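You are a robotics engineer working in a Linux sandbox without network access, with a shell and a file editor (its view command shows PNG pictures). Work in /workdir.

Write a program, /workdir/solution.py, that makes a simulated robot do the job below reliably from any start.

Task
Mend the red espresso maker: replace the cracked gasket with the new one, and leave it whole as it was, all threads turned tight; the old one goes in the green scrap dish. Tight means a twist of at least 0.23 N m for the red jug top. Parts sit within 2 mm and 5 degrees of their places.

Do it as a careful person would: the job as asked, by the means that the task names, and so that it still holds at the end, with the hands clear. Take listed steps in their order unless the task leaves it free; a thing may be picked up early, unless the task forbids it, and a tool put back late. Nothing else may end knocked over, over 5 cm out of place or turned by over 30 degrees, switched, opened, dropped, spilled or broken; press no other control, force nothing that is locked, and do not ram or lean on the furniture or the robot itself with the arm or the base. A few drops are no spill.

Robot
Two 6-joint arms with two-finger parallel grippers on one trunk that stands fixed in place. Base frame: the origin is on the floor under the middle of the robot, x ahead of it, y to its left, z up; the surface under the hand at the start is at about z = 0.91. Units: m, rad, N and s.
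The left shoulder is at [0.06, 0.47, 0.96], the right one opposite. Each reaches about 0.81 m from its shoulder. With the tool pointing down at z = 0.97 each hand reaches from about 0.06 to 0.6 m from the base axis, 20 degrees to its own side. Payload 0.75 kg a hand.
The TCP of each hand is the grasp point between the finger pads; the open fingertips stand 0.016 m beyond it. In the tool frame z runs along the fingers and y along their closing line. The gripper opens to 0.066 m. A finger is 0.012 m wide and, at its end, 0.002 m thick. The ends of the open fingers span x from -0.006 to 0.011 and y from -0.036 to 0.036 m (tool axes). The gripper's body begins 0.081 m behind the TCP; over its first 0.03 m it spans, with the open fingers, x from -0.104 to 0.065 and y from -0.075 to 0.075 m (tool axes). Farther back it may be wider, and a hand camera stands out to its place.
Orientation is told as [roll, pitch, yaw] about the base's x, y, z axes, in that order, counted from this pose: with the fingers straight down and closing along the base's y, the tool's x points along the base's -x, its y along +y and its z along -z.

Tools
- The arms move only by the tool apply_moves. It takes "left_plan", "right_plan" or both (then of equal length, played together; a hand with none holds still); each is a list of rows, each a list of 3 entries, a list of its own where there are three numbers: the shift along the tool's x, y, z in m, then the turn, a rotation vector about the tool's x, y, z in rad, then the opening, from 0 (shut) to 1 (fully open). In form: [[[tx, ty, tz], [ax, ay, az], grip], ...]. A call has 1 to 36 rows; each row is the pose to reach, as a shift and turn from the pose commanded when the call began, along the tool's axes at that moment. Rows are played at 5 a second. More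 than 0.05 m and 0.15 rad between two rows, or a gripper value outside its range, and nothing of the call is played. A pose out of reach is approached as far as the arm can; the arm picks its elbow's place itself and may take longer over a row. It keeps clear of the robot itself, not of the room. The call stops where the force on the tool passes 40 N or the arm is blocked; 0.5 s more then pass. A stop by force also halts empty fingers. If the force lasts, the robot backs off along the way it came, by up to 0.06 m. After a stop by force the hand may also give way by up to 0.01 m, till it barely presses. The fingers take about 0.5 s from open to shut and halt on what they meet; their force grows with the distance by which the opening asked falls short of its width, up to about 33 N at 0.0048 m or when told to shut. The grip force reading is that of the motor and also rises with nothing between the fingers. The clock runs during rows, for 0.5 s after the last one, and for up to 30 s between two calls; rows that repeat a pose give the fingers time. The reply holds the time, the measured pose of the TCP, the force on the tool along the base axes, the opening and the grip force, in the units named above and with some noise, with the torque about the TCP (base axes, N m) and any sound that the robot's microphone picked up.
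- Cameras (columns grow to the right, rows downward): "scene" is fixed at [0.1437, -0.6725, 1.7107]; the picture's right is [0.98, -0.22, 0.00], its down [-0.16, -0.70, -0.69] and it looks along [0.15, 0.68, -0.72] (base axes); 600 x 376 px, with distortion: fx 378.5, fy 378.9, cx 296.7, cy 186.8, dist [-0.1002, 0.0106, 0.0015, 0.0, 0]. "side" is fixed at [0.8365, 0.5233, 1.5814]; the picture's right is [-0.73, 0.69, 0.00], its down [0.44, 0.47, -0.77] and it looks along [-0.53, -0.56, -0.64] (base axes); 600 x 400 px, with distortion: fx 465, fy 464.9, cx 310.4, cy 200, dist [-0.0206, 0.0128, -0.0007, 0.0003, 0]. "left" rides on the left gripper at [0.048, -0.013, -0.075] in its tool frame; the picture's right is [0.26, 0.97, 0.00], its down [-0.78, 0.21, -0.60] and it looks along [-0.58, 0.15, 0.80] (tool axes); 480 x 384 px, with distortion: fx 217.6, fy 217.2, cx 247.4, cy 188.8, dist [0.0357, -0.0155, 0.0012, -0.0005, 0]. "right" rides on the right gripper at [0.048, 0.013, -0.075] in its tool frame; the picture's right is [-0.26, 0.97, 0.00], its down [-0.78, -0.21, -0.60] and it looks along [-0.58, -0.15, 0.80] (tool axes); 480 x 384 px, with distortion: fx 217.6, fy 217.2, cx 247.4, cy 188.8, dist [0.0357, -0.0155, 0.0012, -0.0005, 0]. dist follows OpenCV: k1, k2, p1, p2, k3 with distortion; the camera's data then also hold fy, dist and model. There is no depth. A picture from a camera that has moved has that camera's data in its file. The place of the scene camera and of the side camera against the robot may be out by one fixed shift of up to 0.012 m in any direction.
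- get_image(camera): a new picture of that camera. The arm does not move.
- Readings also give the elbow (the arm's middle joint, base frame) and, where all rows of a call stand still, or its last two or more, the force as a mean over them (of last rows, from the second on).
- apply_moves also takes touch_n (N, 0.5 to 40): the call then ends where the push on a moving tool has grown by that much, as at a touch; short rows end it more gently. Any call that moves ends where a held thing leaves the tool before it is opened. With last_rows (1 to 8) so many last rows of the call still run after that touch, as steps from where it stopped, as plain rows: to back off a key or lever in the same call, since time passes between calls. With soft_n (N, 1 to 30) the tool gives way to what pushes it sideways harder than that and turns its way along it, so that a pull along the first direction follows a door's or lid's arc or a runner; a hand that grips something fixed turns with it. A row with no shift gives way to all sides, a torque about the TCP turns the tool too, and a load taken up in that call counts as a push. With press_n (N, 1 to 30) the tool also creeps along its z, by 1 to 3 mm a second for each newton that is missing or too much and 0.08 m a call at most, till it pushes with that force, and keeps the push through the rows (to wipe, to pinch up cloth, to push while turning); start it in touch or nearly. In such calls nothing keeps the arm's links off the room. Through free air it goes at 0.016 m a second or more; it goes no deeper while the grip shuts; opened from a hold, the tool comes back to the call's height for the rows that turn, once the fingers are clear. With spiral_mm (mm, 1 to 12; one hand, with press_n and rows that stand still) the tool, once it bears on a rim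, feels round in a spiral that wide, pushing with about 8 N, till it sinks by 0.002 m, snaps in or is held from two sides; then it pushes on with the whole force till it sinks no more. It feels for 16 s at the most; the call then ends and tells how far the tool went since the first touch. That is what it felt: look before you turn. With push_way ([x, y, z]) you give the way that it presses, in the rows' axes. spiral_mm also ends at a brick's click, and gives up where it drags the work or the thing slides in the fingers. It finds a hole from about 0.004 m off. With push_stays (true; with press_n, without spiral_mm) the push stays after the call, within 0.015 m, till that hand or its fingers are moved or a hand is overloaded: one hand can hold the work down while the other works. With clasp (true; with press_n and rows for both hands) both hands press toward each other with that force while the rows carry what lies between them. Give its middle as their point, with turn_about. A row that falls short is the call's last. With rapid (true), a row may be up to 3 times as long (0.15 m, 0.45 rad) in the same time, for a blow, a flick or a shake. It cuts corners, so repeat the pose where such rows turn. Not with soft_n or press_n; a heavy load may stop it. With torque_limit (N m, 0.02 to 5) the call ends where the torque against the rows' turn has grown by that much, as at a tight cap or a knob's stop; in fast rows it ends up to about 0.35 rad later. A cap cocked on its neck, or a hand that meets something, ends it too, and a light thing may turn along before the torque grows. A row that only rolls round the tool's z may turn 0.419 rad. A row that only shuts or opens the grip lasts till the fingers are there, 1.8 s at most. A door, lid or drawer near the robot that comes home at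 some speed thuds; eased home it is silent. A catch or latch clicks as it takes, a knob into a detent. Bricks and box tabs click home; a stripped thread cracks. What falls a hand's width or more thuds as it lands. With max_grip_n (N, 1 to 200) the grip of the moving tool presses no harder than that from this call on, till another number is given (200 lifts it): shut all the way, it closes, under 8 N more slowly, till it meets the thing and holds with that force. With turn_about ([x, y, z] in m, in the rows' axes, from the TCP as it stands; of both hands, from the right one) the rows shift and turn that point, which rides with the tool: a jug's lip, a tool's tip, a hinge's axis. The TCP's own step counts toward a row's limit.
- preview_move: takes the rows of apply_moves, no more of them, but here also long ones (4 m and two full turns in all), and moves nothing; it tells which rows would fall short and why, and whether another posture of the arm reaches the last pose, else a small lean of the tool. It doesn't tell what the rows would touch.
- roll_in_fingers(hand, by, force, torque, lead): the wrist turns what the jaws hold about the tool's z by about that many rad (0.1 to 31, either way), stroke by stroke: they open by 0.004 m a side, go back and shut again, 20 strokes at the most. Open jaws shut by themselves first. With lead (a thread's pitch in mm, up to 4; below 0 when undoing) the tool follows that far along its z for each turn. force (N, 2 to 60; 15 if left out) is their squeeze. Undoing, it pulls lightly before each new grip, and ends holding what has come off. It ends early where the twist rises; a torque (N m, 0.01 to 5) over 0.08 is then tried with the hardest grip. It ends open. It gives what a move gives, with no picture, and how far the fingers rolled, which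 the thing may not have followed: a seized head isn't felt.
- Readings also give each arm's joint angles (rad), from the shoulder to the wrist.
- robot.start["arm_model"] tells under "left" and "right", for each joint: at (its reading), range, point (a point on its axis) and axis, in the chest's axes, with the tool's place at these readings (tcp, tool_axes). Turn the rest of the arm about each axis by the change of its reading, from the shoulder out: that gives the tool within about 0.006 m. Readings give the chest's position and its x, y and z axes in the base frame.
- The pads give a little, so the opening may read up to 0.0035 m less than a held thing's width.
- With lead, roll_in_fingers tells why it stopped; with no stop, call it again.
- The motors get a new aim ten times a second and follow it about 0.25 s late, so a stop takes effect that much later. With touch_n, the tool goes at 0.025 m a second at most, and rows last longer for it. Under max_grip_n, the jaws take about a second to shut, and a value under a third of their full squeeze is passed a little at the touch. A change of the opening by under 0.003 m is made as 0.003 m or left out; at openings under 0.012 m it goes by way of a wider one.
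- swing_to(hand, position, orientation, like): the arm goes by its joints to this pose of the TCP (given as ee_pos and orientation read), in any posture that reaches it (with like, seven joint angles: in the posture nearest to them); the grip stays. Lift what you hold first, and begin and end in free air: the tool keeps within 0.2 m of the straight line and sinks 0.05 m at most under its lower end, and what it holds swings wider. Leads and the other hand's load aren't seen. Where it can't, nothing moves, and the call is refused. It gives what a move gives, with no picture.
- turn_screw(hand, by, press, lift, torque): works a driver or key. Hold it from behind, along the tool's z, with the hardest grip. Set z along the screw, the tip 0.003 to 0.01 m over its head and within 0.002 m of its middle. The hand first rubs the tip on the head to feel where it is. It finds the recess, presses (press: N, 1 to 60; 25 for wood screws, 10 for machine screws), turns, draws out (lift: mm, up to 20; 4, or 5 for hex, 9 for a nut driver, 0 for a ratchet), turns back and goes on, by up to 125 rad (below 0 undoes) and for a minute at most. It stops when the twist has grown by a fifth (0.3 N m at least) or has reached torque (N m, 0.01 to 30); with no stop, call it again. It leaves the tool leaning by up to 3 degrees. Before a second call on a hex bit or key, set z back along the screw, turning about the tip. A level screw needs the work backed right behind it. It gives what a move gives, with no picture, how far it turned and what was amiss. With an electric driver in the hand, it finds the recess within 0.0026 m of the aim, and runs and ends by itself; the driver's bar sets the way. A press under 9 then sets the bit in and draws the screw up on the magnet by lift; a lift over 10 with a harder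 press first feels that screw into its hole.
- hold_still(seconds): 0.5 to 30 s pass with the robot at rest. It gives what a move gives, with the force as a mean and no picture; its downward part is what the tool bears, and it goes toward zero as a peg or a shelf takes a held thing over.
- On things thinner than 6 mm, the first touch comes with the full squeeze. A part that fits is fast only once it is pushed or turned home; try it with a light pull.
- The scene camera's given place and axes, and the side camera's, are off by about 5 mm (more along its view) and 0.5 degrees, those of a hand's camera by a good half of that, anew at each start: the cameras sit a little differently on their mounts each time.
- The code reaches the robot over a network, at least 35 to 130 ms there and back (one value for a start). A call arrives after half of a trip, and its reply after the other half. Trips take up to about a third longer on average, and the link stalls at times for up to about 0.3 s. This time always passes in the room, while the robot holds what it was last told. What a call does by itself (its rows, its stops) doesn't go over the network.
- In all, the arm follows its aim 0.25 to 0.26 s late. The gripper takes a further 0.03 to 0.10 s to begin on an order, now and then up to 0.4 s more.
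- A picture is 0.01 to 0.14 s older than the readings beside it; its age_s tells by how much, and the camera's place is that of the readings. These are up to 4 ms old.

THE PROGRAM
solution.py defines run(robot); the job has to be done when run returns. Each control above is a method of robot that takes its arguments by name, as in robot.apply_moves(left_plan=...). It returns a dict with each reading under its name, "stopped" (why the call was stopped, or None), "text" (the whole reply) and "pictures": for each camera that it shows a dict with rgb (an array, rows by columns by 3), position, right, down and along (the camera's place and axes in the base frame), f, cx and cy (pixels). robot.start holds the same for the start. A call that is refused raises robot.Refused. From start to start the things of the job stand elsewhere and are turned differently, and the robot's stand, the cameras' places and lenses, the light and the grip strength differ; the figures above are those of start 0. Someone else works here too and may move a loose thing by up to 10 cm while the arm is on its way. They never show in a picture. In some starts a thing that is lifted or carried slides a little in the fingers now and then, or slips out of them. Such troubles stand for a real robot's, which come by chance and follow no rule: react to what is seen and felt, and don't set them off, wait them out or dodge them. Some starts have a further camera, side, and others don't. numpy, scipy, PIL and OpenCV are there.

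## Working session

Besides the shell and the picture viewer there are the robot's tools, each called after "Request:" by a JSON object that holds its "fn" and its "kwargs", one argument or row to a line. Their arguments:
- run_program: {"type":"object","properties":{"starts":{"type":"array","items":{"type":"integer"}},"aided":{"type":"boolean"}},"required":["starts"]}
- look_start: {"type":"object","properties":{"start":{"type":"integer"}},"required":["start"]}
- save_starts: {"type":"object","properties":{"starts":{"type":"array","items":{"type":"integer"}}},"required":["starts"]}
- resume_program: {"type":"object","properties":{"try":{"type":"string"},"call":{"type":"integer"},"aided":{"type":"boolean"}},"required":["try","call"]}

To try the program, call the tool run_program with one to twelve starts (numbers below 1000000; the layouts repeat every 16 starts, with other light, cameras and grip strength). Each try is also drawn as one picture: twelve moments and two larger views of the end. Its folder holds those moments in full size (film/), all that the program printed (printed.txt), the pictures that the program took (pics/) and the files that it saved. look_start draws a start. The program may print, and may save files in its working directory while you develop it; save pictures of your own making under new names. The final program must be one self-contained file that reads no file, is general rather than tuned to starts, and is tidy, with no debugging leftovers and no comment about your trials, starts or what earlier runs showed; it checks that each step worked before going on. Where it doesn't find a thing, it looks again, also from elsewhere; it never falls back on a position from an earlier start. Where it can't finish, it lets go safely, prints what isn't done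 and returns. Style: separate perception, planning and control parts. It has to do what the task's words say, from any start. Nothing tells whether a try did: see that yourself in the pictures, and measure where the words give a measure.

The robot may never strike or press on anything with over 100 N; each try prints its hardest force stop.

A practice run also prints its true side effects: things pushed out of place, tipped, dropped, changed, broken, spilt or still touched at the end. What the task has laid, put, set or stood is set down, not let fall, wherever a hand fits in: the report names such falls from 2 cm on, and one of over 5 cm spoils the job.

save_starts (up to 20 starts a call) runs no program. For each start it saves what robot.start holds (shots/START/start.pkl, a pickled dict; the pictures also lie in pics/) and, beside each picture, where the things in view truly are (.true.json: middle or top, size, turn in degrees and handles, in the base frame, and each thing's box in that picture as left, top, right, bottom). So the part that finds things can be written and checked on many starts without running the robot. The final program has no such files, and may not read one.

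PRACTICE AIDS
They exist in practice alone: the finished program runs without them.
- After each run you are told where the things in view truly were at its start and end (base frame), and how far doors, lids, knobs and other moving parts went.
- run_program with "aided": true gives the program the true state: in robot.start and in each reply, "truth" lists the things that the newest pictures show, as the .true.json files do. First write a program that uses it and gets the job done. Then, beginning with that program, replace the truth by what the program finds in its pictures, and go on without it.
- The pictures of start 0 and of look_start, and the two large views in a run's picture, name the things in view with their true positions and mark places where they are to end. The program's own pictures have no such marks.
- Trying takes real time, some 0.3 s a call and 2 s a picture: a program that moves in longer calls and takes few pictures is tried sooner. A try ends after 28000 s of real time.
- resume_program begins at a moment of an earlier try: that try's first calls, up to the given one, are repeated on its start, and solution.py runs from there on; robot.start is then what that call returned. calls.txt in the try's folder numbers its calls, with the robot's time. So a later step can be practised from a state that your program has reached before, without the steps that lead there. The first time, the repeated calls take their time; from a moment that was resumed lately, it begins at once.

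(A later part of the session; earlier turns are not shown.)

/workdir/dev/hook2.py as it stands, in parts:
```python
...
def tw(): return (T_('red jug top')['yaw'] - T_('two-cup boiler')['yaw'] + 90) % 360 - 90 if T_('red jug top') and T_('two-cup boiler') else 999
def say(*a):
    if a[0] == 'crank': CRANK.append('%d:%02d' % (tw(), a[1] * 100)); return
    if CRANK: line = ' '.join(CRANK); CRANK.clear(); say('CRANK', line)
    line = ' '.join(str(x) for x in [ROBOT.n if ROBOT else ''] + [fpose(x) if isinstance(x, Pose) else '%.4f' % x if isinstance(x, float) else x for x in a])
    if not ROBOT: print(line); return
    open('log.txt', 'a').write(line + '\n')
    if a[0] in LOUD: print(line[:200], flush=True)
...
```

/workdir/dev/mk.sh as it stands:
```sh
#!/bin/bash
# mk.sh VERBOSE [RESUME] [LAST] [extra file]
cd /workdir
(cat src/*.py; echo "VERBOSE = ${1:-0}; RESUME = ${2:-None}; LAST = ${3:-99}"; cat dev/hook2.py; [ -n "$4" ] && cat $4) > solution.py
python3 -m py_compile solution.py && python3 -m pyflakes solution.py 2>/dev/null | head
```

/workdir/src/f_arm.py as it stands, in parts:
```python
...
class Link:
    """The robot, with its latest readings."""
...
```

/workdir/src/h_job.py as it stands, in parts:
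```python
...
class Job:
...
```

```bash
cd /workdir; cat src/c_world.py src/e_plans.py
```

```text
# ----------------------------------------------------------------------------
# Perception: what is known of the whole scene
# ----------------------------------------------------------------------------

# Upright cylinders that cover each thing, in its own frame: x, bottom, top, radius.
RING_SOLIDS = [[0.0, -RING_THICKNESS, 0.0, RING_OUTER]]
SOLIDS = {"boiler": [[0.0, 0.0, 0.067, 0.039]],
          "jug": [[0.0, 0.049, 0.140, 0.038], [0.0, 0.140, 0.157, 0.009], [-0.040, 0.120, 0.131, 0.006],
                  [0.049, 0.114, 0.128, 0.008], [0.063, 0.077, 0.125, 0.007]],
          "plate": [[0.0, -0.0031, 0.0021, 0.028]],
          "old gasket": RING_SOLIDS,
          "new gasket": RING_SOLIDS,
          "dish": [[0.0, 0.0, 0.018, 0.070]],
          "box": [[x, 0.0, 0.024, 0.028] for x in (-0.025, 0.0, 0.025)]}
WORKTOP = np.array([[0.0, 0.0, 0.0, COUNTER, 10.0]])

# Heights of the floors that things are laid on, and of each part's frame in its seat on the boiler.
FLOORS = {"dish": 0.004, "box": 0.020}
SEATS = {"old gasket": 0.0625, "new gasket": 0.0625, "plate": 0.0644, "jug": 0.006}
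FLAT_PARTS = ("old gasket", "new gasket", "plate")
SHADES = {"old gasket": brownness, "new gasket": whiteness}
THREAD = 3 * math.pi


def placed(shape, pose):
    """A thing's cylinders in the base frame: x, y, bottom, top, radius."""
    shape = np.array(shape)
    feet = pose.outward(np.c_[shape[:, 0], np.zeros(len(shape)), shape[:, 1]])
    return np.c_[feet, feet[:, 2] + shape[:, 2] - shape[:, 1], shape[:, 3]]


def lying(name, place, floor=0.0):
    return upright(place[0], place[1], floor - SOLIDS[name][0][1])


def as_it_lies(pose):
    return pose if pose.tilt > ASKEW else levelled(pose)


def lies_as_seated(name, pose):
    return abs(pose.height - SEATS[name]) < 0.0015 and pose.tilt < 0.02


class World:
    """Where the things are, as far as the pictures have told."""

    def __init__(self):
        self.counter = CounterMap()
        self.places = {}
        self.twist = 0.0  # How far the jug is unscrewed from tight; None while it is off.
        self.shut_in = ["old gasket", "plate"]
        self.lined_up = False  # Whether the parts on the boiler are centred, and nothing has come near them since.
        self.home = None  # Where the boiler stood when the pot was first touched.
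        self.room_map = None
        self.front = None  # The x of the counter's front edge.

    # What follows from the places

    def solids(self, *without):
        return np.vstack([np.zeros((0, 5))] + [placed(SOLIDS[name], pose) for name, pose in self.places.items()
                                                if name not in without])

    def load(self, name):
        """The things that come along when this one is lifted."""
        return ["jug", "boiler"] if name == "jug" and self.twist is not None else [name]

    def seat(self, name):
        return self.places["boiler"].shifted(UP * SEATS[name])

    def off_seat(self, name):
        """How far a part that lies on the open boiler is from its middle; infinite if it lies elsewhere."""
        place = self.places.get(name)
        on_top = place is not None and abs(place.height - SEATS[name]) < 0.01
        return apart(place, self.places["boiler"]) if on_top else math.inf

    def stack(self):
        """The parts that lie on the open boiler, from the bottom up."""
        return [part for part in FLAT_PARTS if self.off_seat(part) < 0.02]

    def seated(self, name):
        return self.off_seat(name) < 0.0016 and lies_as_seated(name, self.places[name])

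    def in_dish(self, name):
        place = self.places[name]
        return apart(place, self.places["dish"]) < 0.03 and place.height < 0.012 and place.tilt < 0.1

    def jug_on(self, boiler):
        """The jug's pose as it is now screwed on, for a pose of the boiler."""
        return boiler.shifted(UP * SEATS["jug"] * np.clip(self.twist / THREAD, 0, 1)).spun(self.twist)

    def chart(self):
        """Works out the room on the counter, with the things of the job thought away."""
        bare = self.counter.bare()
        extent = cv2.fillConvexPoly(np.zeros_like(bare), cv2.convexHull(cv2.findNonZero(cv2.erode(bare, disc(8)))), 1)
        for x, y, _, _, radius in self.solids("jug"):
            column, row = (np.array([x, y]) - MAP_ORIGIN) / MAP_STEP
            cv2.circle(bare, (round(column), round(row)), round((radius + 0.022) / MAP_STEP), 1, -1)
        bare = cv2.morphologyEx(bare, cv2.MORPH_CLOSE, disc(12)) & cv2.dilate(extent, disc(5))
        self.front = MAP_ORIGIN[0] + MAP_STEP * np.median(bare.argmax(1)[bare.any(1)])
        self.room_map = cv2.distanceTransform(np.pad(bare[1:-1, 1:-1], 1), cv2.DIST_L2, 5) * MAP_STEP

    def room(self, points):
        """How far points are from the counter's edge and from everything that is no part of the job."""
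        cells = (np.atleast_2d(points)[:, :2] - MAP_ORIGIN) / MAP_STEP
        return map_coordinates(self.room_map, cells.T[::-1], order=0)

    # Changes

    def note(self, name, pose):
        if name == "jug" and self.twist is not None:
            self.places["boiler"] = upright(pose.p[0], pose.p[1], 0, pose.yaw - self.twist)
        elif name == "boiler":
            shift = pose.p - self.places["boiler"].p
            self.places.update({part: self.places[part].shifted(shift) for part in self.stack()})
        self.places[name] = pose

    def touched(self):
        self.home = self.home or self.places["boiler"]

    def turn_jug(self, angle):
        """Notes that the jug has been turned on its thread."""
        self.twist += angle
        self.places["jug"] = self.jug_on(self.places["boiler"])

    def opened(self):
        """Notes that the jug has come off, and lays bare the parts that were shut in."""
        self.twist = None
        self.places.update({name: self.seat(name) for name in self.shut_in})

    def put(self, name, pose):
        """Notes that a thing has been let go. A jug that stands on the boiler is at the start of its thread."""
        boiler = self.places["boiler"]
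        if self.load(name) == ["jug"] and apart(pose, boiler) < 0.015:
            self.shut_in = self.stack()
            for part in self.shut_in:
                del self.places[part]
            self.twist = THREAD + wrapped(pose.yaw - boiler.yaw - THREAD)
            self.places["jug"] = self.jug_on(boiler)
        else:
            self.note(name, pose)

    def dropped(self, name, pose):
        self.put(name, lying(self.load(name)[-1], pose.p).spun(pose.yaw))

    # Looking

    def discover(self, name):
        """Looks for a large thing in all the views of the map; tells whether it was seen."""
        views = self.counter.views
        sightings = [find_block(views, name)] if name in BLOCKS else (find_jug(view, None) for view in views[::-1])
        pose = next(filter(None, sightings), None)
        if pose is not None:
            self.note(name, pose)
        return pose is not None

    def sight_held(self, name, view, guess, fingertips):
        """The pose of a thing in the fingers, which may have slid from the guess; None if it isn't seen."""
        if name == "plate":
            return self.sight(name, view, guess, 0.008)
        if name in SHADES:
            ring, share = fit_ring(view, SHADES[name], guess, [0.0003, 0.0003, 0.0005, 0.1, 0.1, 0.1], (9, 5, 2.5, 2), fingertips)
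            return ring if share > RING_FIT else None
        jug, _, share = fit_edges(view, guess, [0.003, 0.003, 0.003, 0, 0, 0], jug_edges, (15, 8, 4, 3))
        return jug if share > 0.6 else None

    def sight(self, name, view, guess, reach):
        """A thing's pose in a view, within reach of the guess; None if it isn't seen there."""
        if name == "jug":
            return find_jug(view, guess)
        if name == "boiler":
            return find_funnel(view, guess, reach)
        if name in BLOCKS:
            pose = find_block([view], name)
            return guess if pose and apart(pose, guess) < 0.01 else pose
        pose = find_plate(view, guess, reach) if name == "plate" else find_ring(view, SHADES[name], guess, reach)
        return pose and pose.spun(guess.yaw - pose.yaw)

    def recheck(self, name, view):
        """Looks for a thing at its last known place, then wherever it may have come to lie; tells whether it was seen."""
        last = self.places[name]
        guesses = [(last, 0.015)]
        if name == "boiler":
            if self.stack():
                return self.recheck(self.stack()[-1], view)
            guesses.append((last, 0.12))
        elif name in FLAT_PARTS:
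            guesses += [(lying(name, last.p, floor), 0.13) for floor in (0.0, FLOORS["box"], LIP_HEIGHT)]
        for guess, reach in guesses:
            pose = self.sight(name, view, guess, reach)
            if pose is not None and self.room(pose.p)[0] > 0:
                if name in FLAT_PARTS and pose.height > 0.05:
                    self._note_boiler_under(name, pose, view)
                self.note(name, pose)
                return True
        return False

    def _note_boiler_under(self, name, pose, view):
        """The boiler is where its funnel shows through a gasket, or else right under a part that lies as if seated."""
        under = upright(*pose.p[:2], 0, self.places["boiler"].yaw)
        boiler = name in SHADES and find_funnel(view, under, 0.03) or lies_as_seated(name, pose) and under
        if boiler:
            self.note("boiler", boiler)

    def align(self, view):
        """Corrects the pot's place across the line of sight of a view from the side; tells whether it was there."""
        jug = self.places["jug"]
        seen, _, share = fit_edges(view, jug, [0.003, 0.003, 0.003, 0, 0, 0], jug_edges, (12, 8, 4, 3))
        across = unit(np.cross(UP, jug.p - view.pose.p))
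        if share > 0.4:
            self.note("jug", jug.shifted(across * (across @ (seen.p - jug.p))))
        return share > 0.4

    def read_valve(self, view):
        """Takes the boiler's turn from its valve, and the least twist that agrees with it; tells whether it did."""
        boiler = valve_yaw(view, self.places["boiler"])
        if boiler is not None:
            self.places["boiler"] = boiler
            if self.twist is not None:
                self.twist = math.pi / 2 + wrapped(self.places["jug"].yaw - boiler.yaw - math.pi / 2)
        return boiler is not None
# ----------------------------------------------------------------------------
# Planning: room for the hands
# ----------------------------------------------------------------------------

# Balls that cover a hand, in tool axes: x, y, z, radius. A finger's y counts from its inner face.
FINGER_BALLS = np.array([[0.0045, 0.002, 0.011, 0.006], [0.003, 0.005, -0.003, 0.011], [0.001, 0.009, -0.024, 0.017],
                         [0.0, 0.013, -0.052, 0.026]])
BODY_BALLS = np.array([[0.0, y, -0.108, 0.031] for y in (-0.05, -0.025, 0.0, 0.025, 0.05)] + [
    [0.053, -0.013, -0.082, 0.013], [0.053, 0.013, -0.082, 0.013], [-0.080, 0.0, -0.128, 0.031],
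    [-0.045, 0.0, -0.135, 0.020], [0.0, 0.0, -0.150, 0.042], [0.0, 0.0, -0.200, 0.045]])


def hand_balls(tool, opening=FULL_OPENING):
    fingers = FINGER_BALLS + [0, opening / 2, 0, 0]
    balls = np.vstack([fingers, fingers * [1, -1, 1, 1], BODY_BALLS])
    return np.c_[tool.outward(balls[:, :3]), balls[:, 3]]


def clearance(balls, solids):
    aside = np.linalg.norm(balls[:, None, :2] - solids[:, :2], axis=2) - solids[:, 4]
    beyond = np.maximum(solids[:, 2] - balls[:, 2:3], balls[:, 2:3] - solids[:, 3])
    return float((np.hypot(aside.clip(0), beyond.clip(0)) - balls[:, 3:]).min(initial=1.0))


def ball_gap(first, second):
    return float((np.linalg.norm(first[:, None, :3] - second[:, :3], axis=2) - first[:, 3:] - second[:, 3]).min())


def solid_gap(first, second):
    aside = np.linalg.norm(first[:, None, :2] - second[:, :2], axis=2) - first[:, 4:] - second[:, 4]
    beyond = np.maximum(second[:, 2] - first[:, 3:4], first[:, 2:3] - second[:, 3])
    return float(np.maximum(aside, beyond).min(initial=1.0))


def plan_route(chain, first, last, opening, solids, other_hand):
    """Joint angles to pass through, so that the hand keeps clear of the things and of the other hand."""
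    def room(q):
        balls = hand_balls(chain.pose(q), opening)
        return min(clearance(balls, np.vstack([solids, WORKTOP])), ball_gap(balls, other_hand))

    def margin(route):
        ends, least = (room(first), room(last)), 1.0
        for a, b in zip([first] + route, route):
            for share in np.linspace(0, 1, 2 + int(np.abs(b - a).max() / 0.08)):
                q = a + share * (b - a)
                wanted = min([0.03] + [end + 0.05 * np.abs(q - at).max() - 0.004 for end, at in zip(ends, (first, last))])
                least = min(least, room(q) - wanted)
        return least

    best = (-1.0, None)
    for up, down in ((0, 0), (0.4, 0), (0, 0.4), (0.4, 0.4), (1, 0), (0, 1), (1, 1)):
        route = [chain.tucked(q, share) for q, share in ((first, up), (last, down)) if share] + [last]
        best = max(best, (margin(route), route), key=lambda option: option[0])
        if best[0] >= 0:
            break
    if best[0] < -0.015:
        raise Trouble("there is no clear way for the hand")
    return best[1]


# ----------------------------------------------------------------------------
# Planning: the grips
# ----------------------------------------------------------------------------

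FINGERTIP = np.array([0.0045, 0.0, 0.0166])
TIP_CORNERS = np.array([[0.00937, 0.0, 0.01717], [-0.00052, 0.0, 0.01604]])
LEVEL_PITCH = 0.115
KNOB_IN_HAND = np.array([0.001, 0.0, 0.007])
HOLD_PITCH, HOLD_HEIGHT, HOLD_DEPTH = math.radians(22), 0.0345, 0.0025
WATCH_BACK = 0.12
SPANNER_SLACK = 0.15

# How a thing is handled: the opening to come with, how far the fingertips reach below a flat thing's frame, the
# squeeze, the least and most that the jaws may then read, the heights of the first and last look on the way in, that
# of the last look over its seat, that from which it is let go, the tool's pitches to choose from, and the slack on
# each of the tool's axes.
Style = namedtuple("Style", "opening depth force widths hover near seat_near drop pitches slack")
FLAT_PITCHES = [LEVEL_PITCH + lean for lean in (0, 0.15, -0.15, 0.3, -0.3, 0.45)]
RING_STYLE = Style(0.015, 0.0023, 12, (0.0038, 0.0056), 0.025, 0.006, 0.006, 0.0015, FLAT_PITCHES,
                   np.array([0.0015, 0.0007, 0.0005, 0.015, 0.02, 0.04]))
STYLES = {"jug": Style(0.033, 0.0, 200, (0.013, 0.017), 0.028, 0.004, 0.007, 0.0, [0, -0.15, -0.3, -0.45, -0.6],
                       np.array([0.001, 0.001, 0.0012, 0.008, 0.008, 0.05])),
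          "plate": Style(FULL_OPENING, 0.0012, 10, (0.053, 0.0575), 0.025, 0.007, 0.005, 0.0005, FLAT_PITCHES,
                         np.array([0.002, 0.0007, 0.0005, 0.007, 0.02, 0.05])),
          "old gasket": RING_STYLE,
          "new gasket": RING_STYLE._replace(widths=(0.0029, 0.0052))}
< truncated lines 309-374 >
...valve_lookouts(chain, boiler, twist):
    """Poses with the camera on the valve's side of the boiler, somewhat toward the jug's handle; then on other sides."""
    toward_handle = 0.0 if twist is None else np.clip(wrapped(twist - math.pi / 2) / 2, -0.5, 0.5)
    for side in boiler.yaw + math.pi / 2 + toward_handle + np.radians([0, -90, 90, 180]):
        poses = (chain.leaned(Pose(boiler.p + heading(side) * 0.035 + UP * 0.195, tool_axes(0, 0, side + math.pi + roll)))
                 for roll in (0, 0.4, -0.4))
        yield from [pose for pose in poses if chain.posture(pose) is not None][:1]


# ----------------------------------------------------------------------------
# Planning: who does what, and where
# ----------------------------------------------------------------------------

# The tool's pose is place @ grip, from the thing's present place to the target.
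Carry = namedtuple("Carry", "hand name grip target")
# The worker turns the jug from above while the helper, pointing along the way, holds the boiler. The valve then has
# to lie beyond the helper's fingertips, and the handle may sweep only so far to either side.
Setup = namedtuple("Setup", "worker helper boiler way")

SPOTS = np.array([[x, y, COUNTER] for x in np.arange(0.29, 0.58, 0.015) for y in np.arange(-0.36, 0.54, 0.015)])
SPINS = np.radians(np.arange(0, 360, 15))
HEADROOM = 0.012
CRANK_SPAN = 1.25
HANDLE_FROM_WAY = np.radians([-42, -24])
HANDLE_SWEEP = math.radians(108)


class Planner:
    def __init__(self, world, chains):
        self.world, self.chains = world, chains

    def _distance(self, hand, points):
        return np.linalg.norm(np.atleast_2d(points)[:, :2] - self.chains[hand].shoulder[:2], axis=1)

    def nearest_hand(self, place):
        return min(HANDS, key=lambda hand: self._distance(hand, place)[0])

    def _shape(self, name):
        return sum((SOLIDS[part] for part in self.world.load(name)), [])

    def _gaps(self, radius, *without):
        """For each spot, the room that a thing of this radius has there."""
        solids = self.world.solids(*without)
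        aside = np.linalg.norm(SPOTS[:, None, :2] - solids[:, :2], axis=2) - solids[:, 4]
        return np.minimum(aside.min(1), self.world.room(SPOTS) + 0.005) - radius

    def spots(self, name, cost):
        """Free places on the counter for a thing, the best first. cost is one number for each of SPOTS."""
        load = self.world.load(name)
        gaps = self._gaps(SOLIDS[name][0][3], *load)
        cost = cost + 4 * np.maximum(0.055 - gaps, 0) + 3 * np.maximum(self.world.front + 0.11 - SPOTS[:, 0], 0)
        if "jug" not in load:
            cost = cost + 2 * np.maximum(0.135 - np.linalg.norm((SPOTS - self.world.places["jug"].p)[:, :2], axis=1), 0)
        return [lying(load[-1], SPOTS[k]) for k in np.argsort(cost) if gaps[k] > 0.02 and cost[k] < 10]

    def parking(self, name, hand):
        """Spots near the boiler for a part that is to go back, off the middle where the hands pass things on."""
        reach = self._distance(hand, SPOTS)
        cost = np.linalg.norm(SPOTS - self.world.places["boiler"].p, axis=1) + 0.1 * (np.abs(SPOTS[:, 1]) < 0.09)
        return self.spots(name, cost + 2 * np.maximum(reach - 0.44, 0) + 10 * ((reach > 0.51) | (reach < 0.24)))[:25]

    def jug_stand(self, held):
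        """Where to stand the jug, which is in the hand already."""
        for spot in self.parking("jug", held.hand):
            carry = self.carry(held.hand, "jug", spot, grip=held.grip)
            if carry:
                return carry.target
        raise Trouble("there is no place to stand the jug")

    def _raised_side(self, name, place):
        """The way to the side by which a gasket must be taken if it lies askew, or else None."""
        to_boiler = (self.world.places["boiler"].p - place.p) * [1, 1, 0]
        if name in SHADES and place.height > 0.05 and 0.004 < norm(to_boiler) < 0.03:
            return unit(to_boiler)
        return unit(place.R[:, 2] * [-1, -1, 0]) if name in SHADES and place.tilt > ASKEW else None

    def _stances(self, hand, name, place, grip, spins):
        """Of the grip's turns about the thing's axis, those at which the hand can work: cost, turn, the wrist's roll."""
        chain, style, world = self.chains[hand], STYLES[name], self.world
        body = placed(self._shape(name)[:1], place)
        under = [part for part, pose in world.places.items() if solid_gap(body, placed(SOLIDS[part], pose)) < 0.004]
        solids, found = world.solids(*world.load(name), *under), []
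        side = self._raised_side(name, place)
        for spin in spins:
            tool = place.spun(spin) @ grip
            q = chain.posture(tool) if side is None or (tool.outward(FINGERTIP) - place.p) @ side > 0.016 else None
            if q is not None and chain.posture(tool.shifted(UP * style.hover)) is not None:
                room = clearance(hand_balls(tool, style.opening), solids)
                if room > 0.005:
                    cost = 0.05 * abs(q[5]) + 20 * max(0, 0.025 - room) + 5 * max(0, chain.stretch(tool) - 0.55)
                    found.append((cost, spin, q[5]))
        return found

    def grip(self, name):
        """A hand and its grip for working on a thing where it is."""
        place = self.world.places[name]
        for pitch in STYLES[name].pitches:
            stances = [(cost, hand, spin) for hand in HANDS
                       for cost, spin, _ in self._stances(hand, name, place, grip_on(name, hand, pitch), SPINS)]
            if stances:
                _, hand, spin = min(stances)
                return hand, Pose([0, 0, 0]).spun(spin) @ grip_on(name, hand, pitch)
        raise Trouble(f"no hand reaches the {name}")

    def carry(self, hand, name, target, keep_turn=False, place=None, grip=None, pitches=6):
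        """A way for one hand to bring a thing to a target, or None. With grip, the thing is in the hand already."""
        place = place or self.world.places[name]
        if self._distance(hand, [place.p, target.p]).max() > 0.72:
            return None
        for base in [grip] if grip else [grip_on(name, hand, pitch) for pitch in STYLES[name].pitches[:pitches]]:
            starts = [(0, 0, 0)] if grip else self._stances(hand, name, place, base, SPINS)
            ends = starts and self._stances(hand, name, target, base, [s[1] for s in starts] if keep_turn else SPINS)
            pairs = sorted((a[0] + b[0] + 0.1 * abs(a[2] - b[2]), a[1], b[1]) for a in starts for b in ends
                           if a[1] == b[1] or not keep_turn)
            for _, first, last in pairs[:12]:
                carry = Carry(hand, name, Pose([0, 0, 0]).spun(first) @ base, target.spun(last - first))
                if self.path(carry, place) is not None:
                    return carry
        return None

    def relay(self, name, target, keep_turn, pitches):
        """A carry to a spot from where the other hand can go on to the target, or None."""
        place = self.world.places[name]
        giver = self.nearest_hand(place.p)
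        taker = HANDS[giver == "left"]
        far = np.maximum(self._distance(giver, SPOTS), self._distance(taker, SPOTS))
        for spot in self.spots(name, 2 * far + 10 * (far > 0.66))[:25]:
            carry = self.carry(taker, name, target, place=spot, pitches=pitches) and self.carry(giver, name, spot, pitches=pitches)
            if carry and self.carry(taker, name, target, keep_turn, carry.target, pitches=pitches):
                return carry
        return None

    def leg(self, name, targets, keep_turn):
        """The next carry that brings a thing toward one of the targets, and whether it is the last."""
        for pitches in (4, 6):
            for target in targets:
                for hand in sorted(HANDS, key=lambda hand: self._distance(hand, target.p)[0]):
                    carry = self.carry(hand, name, target, keep_turn, pitches=pitches)
                    if carry:
                        return carry, True
            carry = self.relay(name, targets[0], keep_turn, pitches) if targets else None
            if carry:
                return carry, False
        raise Trouble(f"no hand can bring the {name} to its place")

    def vantages(self, name):
        """Hands and their poses from which to search for a thing, the most promising first."""
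        last, solids = self.world.places[name].p, self.world.solids()
        heights = (0.095, 0.135, 0.185) if name in ("plate", "boiler") else (0.185,)
        for away in (0.0, 0.09, 0.18):
            for angle in np.linspace(0, 2 * math.pi, 1 + int(away / 0.018), endpoint=False):
                place = last + away * heading(angle)
                hand = self.nearest_hand(place)
                chain = self.chains[hand]
                poses = (chain.leaned(above(chain, place, height)) for height in heights
                         if height > 0.18 or place[0] < self.world.front + 0.03 or self.world.room(place)[0] > 0.02)
                usable = [pose for pose in poses if chain.posture(pose) is not None and clearance(hand_balls(pose), solids) > 0.015]
                if usable and in_work_area(place):
                    yield hand, usable[0]

    def path(self, carry, place):
        """The thing's poses from just above a place to just above the target, as low as it may go; or None."""
        chain, world, name = self.chains[carry.hand], self.world, carry.name
        shape, solids = self._shape(name), np.vstack([world.solids(*world.load(name)), WORKTOP])
        if solid_gap(placed(shape, carry.target)[3:5], solids) < 0.01:
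            return None
        rolls = [wrapped((end @ carry.grip).yaw + math.pi - bearing(end.p - chain.shoulder)) for end in (place, carry.target)]
        spin = rolls[1] - rolls[0] + bearing(carry.target.p - chain.shoulder) - bearing(place.p - chain.shoulder)
        shift = (carry.target.p - place.p) * [1, 1, 0]
        shares = np.linspace(0, 1, 2 + int(max(norm(shift) / 0.018, abs(spin) / 0.15)))
        options = []
        for bow in (0, 0.06, -0.06, 0.12, -0.12)[:5 if norm(shift) > 0.1 else 1]:
            points = place.p + np.outer(shares, shift) + np.outer(np.sin(math.pi * shares) ** 0.7 * bow, unit(np.cross(UP, shift)))
            poses = [upright(x, y, 0, place.yaw + share * spin) for (x, y, _), share in zip(points, shares)]
            heights = np.array([self._clear_height(pose, shape, carry, solids) for pose in poses])
            heights = np.max([heights, np.r_[heights[1:], 0], np.r_[place.height, heights[:-1]]], 0)
            if world.load(name) == ["jug"]:
                heights = np.maximum.accumulate(heights[::-1])[::-1]
            poses = [pose.shifted(UP * height) for pose, height in zip(poses, heights)]
            overhangs = bow and points[1:-1, 0].min() < world.front + 0.05
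            if not overhangs and all(chain.posture(pose @ carry.grip, FULL_REACH - 0.003) is not None for pose in poses):
                options.append((heights.max() + 0.1 * abs(bow), poses))
        return min(options, key=lambda option: option[0])[1] if options else None

    def _clear_height(self, pose, shape, carry, solids):
        """The height to which a thing must be raised from a pose, so that it and the hand pass over what is there."""
        balls, body = hand_balls(pose @ carry.grip, STYLES[carry.name].opening), placed(shape, pose)
        parts = np.vstack([body[:, [0, 1, 2, 4]], balls - np.outer(balls[:, 3], [0, 0, 1, 0])])
        over = np.linalg.norm(parts[:, None, :2] - solids[:, :2], axis=2) < parts[:, 3:] + solids[:, 4] + 0.012
        height = ((solids[:, 3] - parts[:, 2:3])[over]).max() + HEADROOM
        unknown = self.world.room(pose.p)[0] < shape[0][3]
        return max(height, COUNTER + 0.04 - body[:, 2].min()) if unknown else height

    def setup(self):
        """Where the pot is to stand for both hands to work at it, as near to its present place as may be."""
        boiler, load = self.world.places["boiler"], ("jug", "boiler")
        spots, home = np.vstack([boiler.p, SPOTS]), self.world.home or boiler
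        gaps = np.r_[0.04, self._gaps(0.039, *load)]
        ways, options = np.radians(np.arange(-120, 121, 6)), []
        for worker, helper in (HANDS, HANDS[::-1]):
            near, far = self._distance(worker, spots), self._distance(helper, spots)
            base = (6 * np.linalg.norm(spots - boiler.p, axis=1) + 3 * np.linalg.norm(spots - home.p, axis=1)
                    + 10 * np.maximum(near - 0.46, 0) + 10 * np.maximum(far - 0.74, 0) + 20 * np.maximum(0.04 - gaps, 0))
            for k in np.flatnonzero((gaps > 0.02) & (0.27 < near) & (near < 0.5) & (far < 0.81)):
                for way in ways[np.abs(wrapped(ways - bearing(spots[k] - self.chains[helper].shoulder))) < 1.0]:
                    as_it_is = k == 0 and HANDLE_FROM_WAY[0] <= wrapped(boiler.yaw - way) <= HANDLE_FROM_WAY[1]
                    yaw = boiler.yaw if as_it_is else way + HANDLE_FROM_WAY.mean()
                    cost = base[k] + 0.5 * (not as_it_is) + 0.2 * abs(wrapped(yaw - boiler.yaw))
                    options.append((cost, worker, helper, k, yaw, way))
        solids, best = self.world.solids(*load), (math.inf, None)
        for cost, worker, helper, k, yaw, way in sorted(options):
            if cost >= best[0]:
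                break
            setup = Setup(worker, helper, upright(*spots[k, :2], 0, yaw), way)
            best = min(best, (cost + self._strain(setup, solids), setup), key=lambda option: option[0])
        if best[1] is None:
            raise Trouble("there is no place where both hands can work at the pot")
        return best[1]

    def _strain(self, setup, solids):
        """How awkward a setup is for the hands; infinite if they can't work there."""
        worker, helper, boiler = self.chains[setup.worker], self.chains[setup.helper], setup.boiler
        strain = 0.0
        for back in (0.0, 0.03, 0.06, WATCH_BACK):
            tool = holder_pose(boiler, setup.way, back)
            q, balls = helper.posture(tool), hand_balls(tool)
            low = balls[(balls[:, 2] - balls[:, 3] < COUNTER + 0.045) & (balls[:, 0] > self.world.front + 0.04)]
            room = min(clearance(balls, solids), (self.world.room(low) - low[:, 3] + 0.01).min(initial=1.0))
            if q is None or abs(q[4]) < 0.22 or room < 0.008:
                return math.inf
            strain = max(strain, 30 * max(0, 0.025 - room) + 2 * max(0, 0.35 - abs(q[4])))
        for sense, first, last in ((1, 0.0, CRANK_SPAN), (-1, CRANK_SPAN, -0.7)):
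            stroke, spanner = best_spanner(worker, boiler.spun(first), sense, abs(last - first))
            if stroke < abs(last - first):
                return math.inf
            strain += 0.1 * spanner.flipped
        if worker.posture(above(worker, boiler.p, 0.172)) is None:
            return math.inf
        return strain if any(self.carry(hand, "jug", self.world.jug_on(boiler), True) for hand in HANDS) else math.inf
```

```bash
cd /workdir; cat dev/x11.py; cat > dev/x12.py <<'EOF'
SEALING_ATTEMPTS = 2
_call = Link.call
def _capped(self, name, **k):
    if self.readings['clock'] > 1350: raise RuntimeError('clock cap')
    return _call(self, name, **k)
Link.call = _capped
_tighten = Job.tighten
def _t(self, overrun):
    r = _tighten(self, overrun); say('VERDICT', r, tw()); return r
Job.tighten = _t
EOF
dev/mk.sh 0 None 99 dev/x12.py; sed -n 85,155p src/e_plans.py
```

```text
_off, _tighten = Job.take_jug_off, Job.tighten
FLAGS = {}
def take_jug_off(self):
    global OVERTURN
    if 'short' not in FLAGS:
        FLAGS['short'] = int(T_('two-cup boiler')['yaw']) % 2
        if FLAGS['short']:
            OVERTURN = -3.3
            try: return _off(self)
            finally: OVERTURN = 0.6
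    return _off(self)
def tighten(self, overrun):
    ok = _tighten(self, overrun); say('VERDICT', ok, tw())
    if ok and 'forced' not in FLAGS: FLAGS['forced'] = 1; return False
    FLAGS['forced'] = 1
    return ok
Job.take_jug_off, Job.tighten = take_jug_off, tighten
          "old gasket": RING_STYLE,
          "new gasket": RING_STYLE._replace(widths=(0.0029, 0.0052))}
SEAT_SLACK = np.array([0.0005, 0.0005, 0.0006, 0.008, 0.008, 0.01])
COLLAR_SLACK = np.array([0.0003, 0.0003, 0.0012, 0.008, 0.008, 0.015])


def grip_on(name, hand, pitch):
    """The tool's pose in a thing's frame: on the jug's knob, across the plate, or on a gasket's wall with the
    gasket on the side that the hand's camera faces."""
    axes = tool_axes(0, pitch, 0)
    if name == "jug":
        return Pose(UP * KNOB_HEIGHT - axes @ KNOB_IN_HAND, axes)
    corners = TIP_CORNERS @ axes.T
    dipped = np.maximum(corners[:, 2].min() + 0.0025 - corners[:, 2], 0)
    tip = np.r_[dipped @ corners[:, :2] / dipped.sum(), corners[:, 2].min()]
    aside = 0.0 if name == "plate" else 0.0255 if hand == "right" else -0.0255
    return Pose(np.array([0, aside, -STYLES[name].depth]) - tip, axes)


def holder_pose(boiler, way, back=0.0):
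    """Nearly level fingers round the boiler's waist, pointing along a bearing; or drawn back from there."""
    axes = tool_axes(0, HOLD_PITCH - math.pi / 2, way)
    rise = 0.5 * max(0.0, back - 0.06)
    return Pose(boiler.p + UP * (HOLD_HEIGHT + rise) + heading(way) * (HOLD_DEPTH - back) - axes @ FINGERTIP, axes)


class Spanner(namedtuple("Spanner", "sense flipped")):
    """The open hand as a spanner: one finger behind the handle, one against the lid's rim. Sense 1 loosens. Flipped,
    the two fingers change places."""

    def pose(self, jug, angle=0.0, slack=0.0, up=0.0):
        grip = Pose([0.0265, self.sense * 0.0142, 0.1315 + up], tool_axes(0, 0, self.sense * (math.radians(219.2) - slack)))
        tool = jug.spun(self.sense * angle) @ grip
        return tool @ Pose([0.008, 0, 0]).spun(math.pi) if self.flipped else tool

    def stroke(self, chain, jug, span):
        """How far, up to a span, an arm can turn the jug in this way."""
        last = chain.posture(self.pose(jug, 0, SPANNER_SLACK, 0.022))
        for angle in np.linspace(0, span, 2 + int(span / 0.1)):
            q = chain.posture(self.pose(jug, angle))
            if q is None or last is None or abs(q[5] - last[5]) > 1:
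                return max(0.0, angle - 0.15)
            last = q
        return span


def best_spanner(chain, jug, sense, span):
    spanners = (Spanner(sense, flipped) for flipped in (False, True))
    return max(((spanner.stroke(chain, jug, span), spanner) for spanner in spanners), key=lambda option: option[0])


def above(chain, place, height, roll=0.0):
    """The fingertips at a height over a place, pointing down, with the wrist rolled from its middle."""
    axes = tool_axes(0, 0, bearing(place - chain.shoulder) + roll)
    return Pose(np.r_[place[:2], COUNTER + height] - axes @ FINGERTIP, axes)


# Where the left hand looks from, as x, y, yaw: for the survey, whose last is its rest, and for things not yet found.
LOOKOUTS = ((0.25, 0.28, 0.1), (0.27, 0.14, 0.6), (0.25, 0.45, 0.15))
FURTHER_LOOKOUTS = ((0.36, 0.12, 0.6), (0.40, 0.30, 0.2), (0.40, 0.48, 0.0), (0.30, 0.36, 0.7))


def lookouts(hand, places=LOOKOUTS):
    side = 1 if hand == "left" else -1
    return [Pose([x, side * y, COUNTER + 0.225], tool_axes(0, 0, -side * yaw)) for x, y, yaw in places]


def valve_lookouts(chain, boiler, twist):
    """Poses with the camera on the valve's side of the boiler, somewhat toward the jug's handle; then on other sides."""
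    toward_handle = 0.0 if twist is None else np.clip(wrapped(twist - math.pi / 2) / 2, -0.5, 0.5)
    for side in boiler.yaw + math.pi / 2 + toward_handle + np.radians([0, -90, 90, 180]):
```

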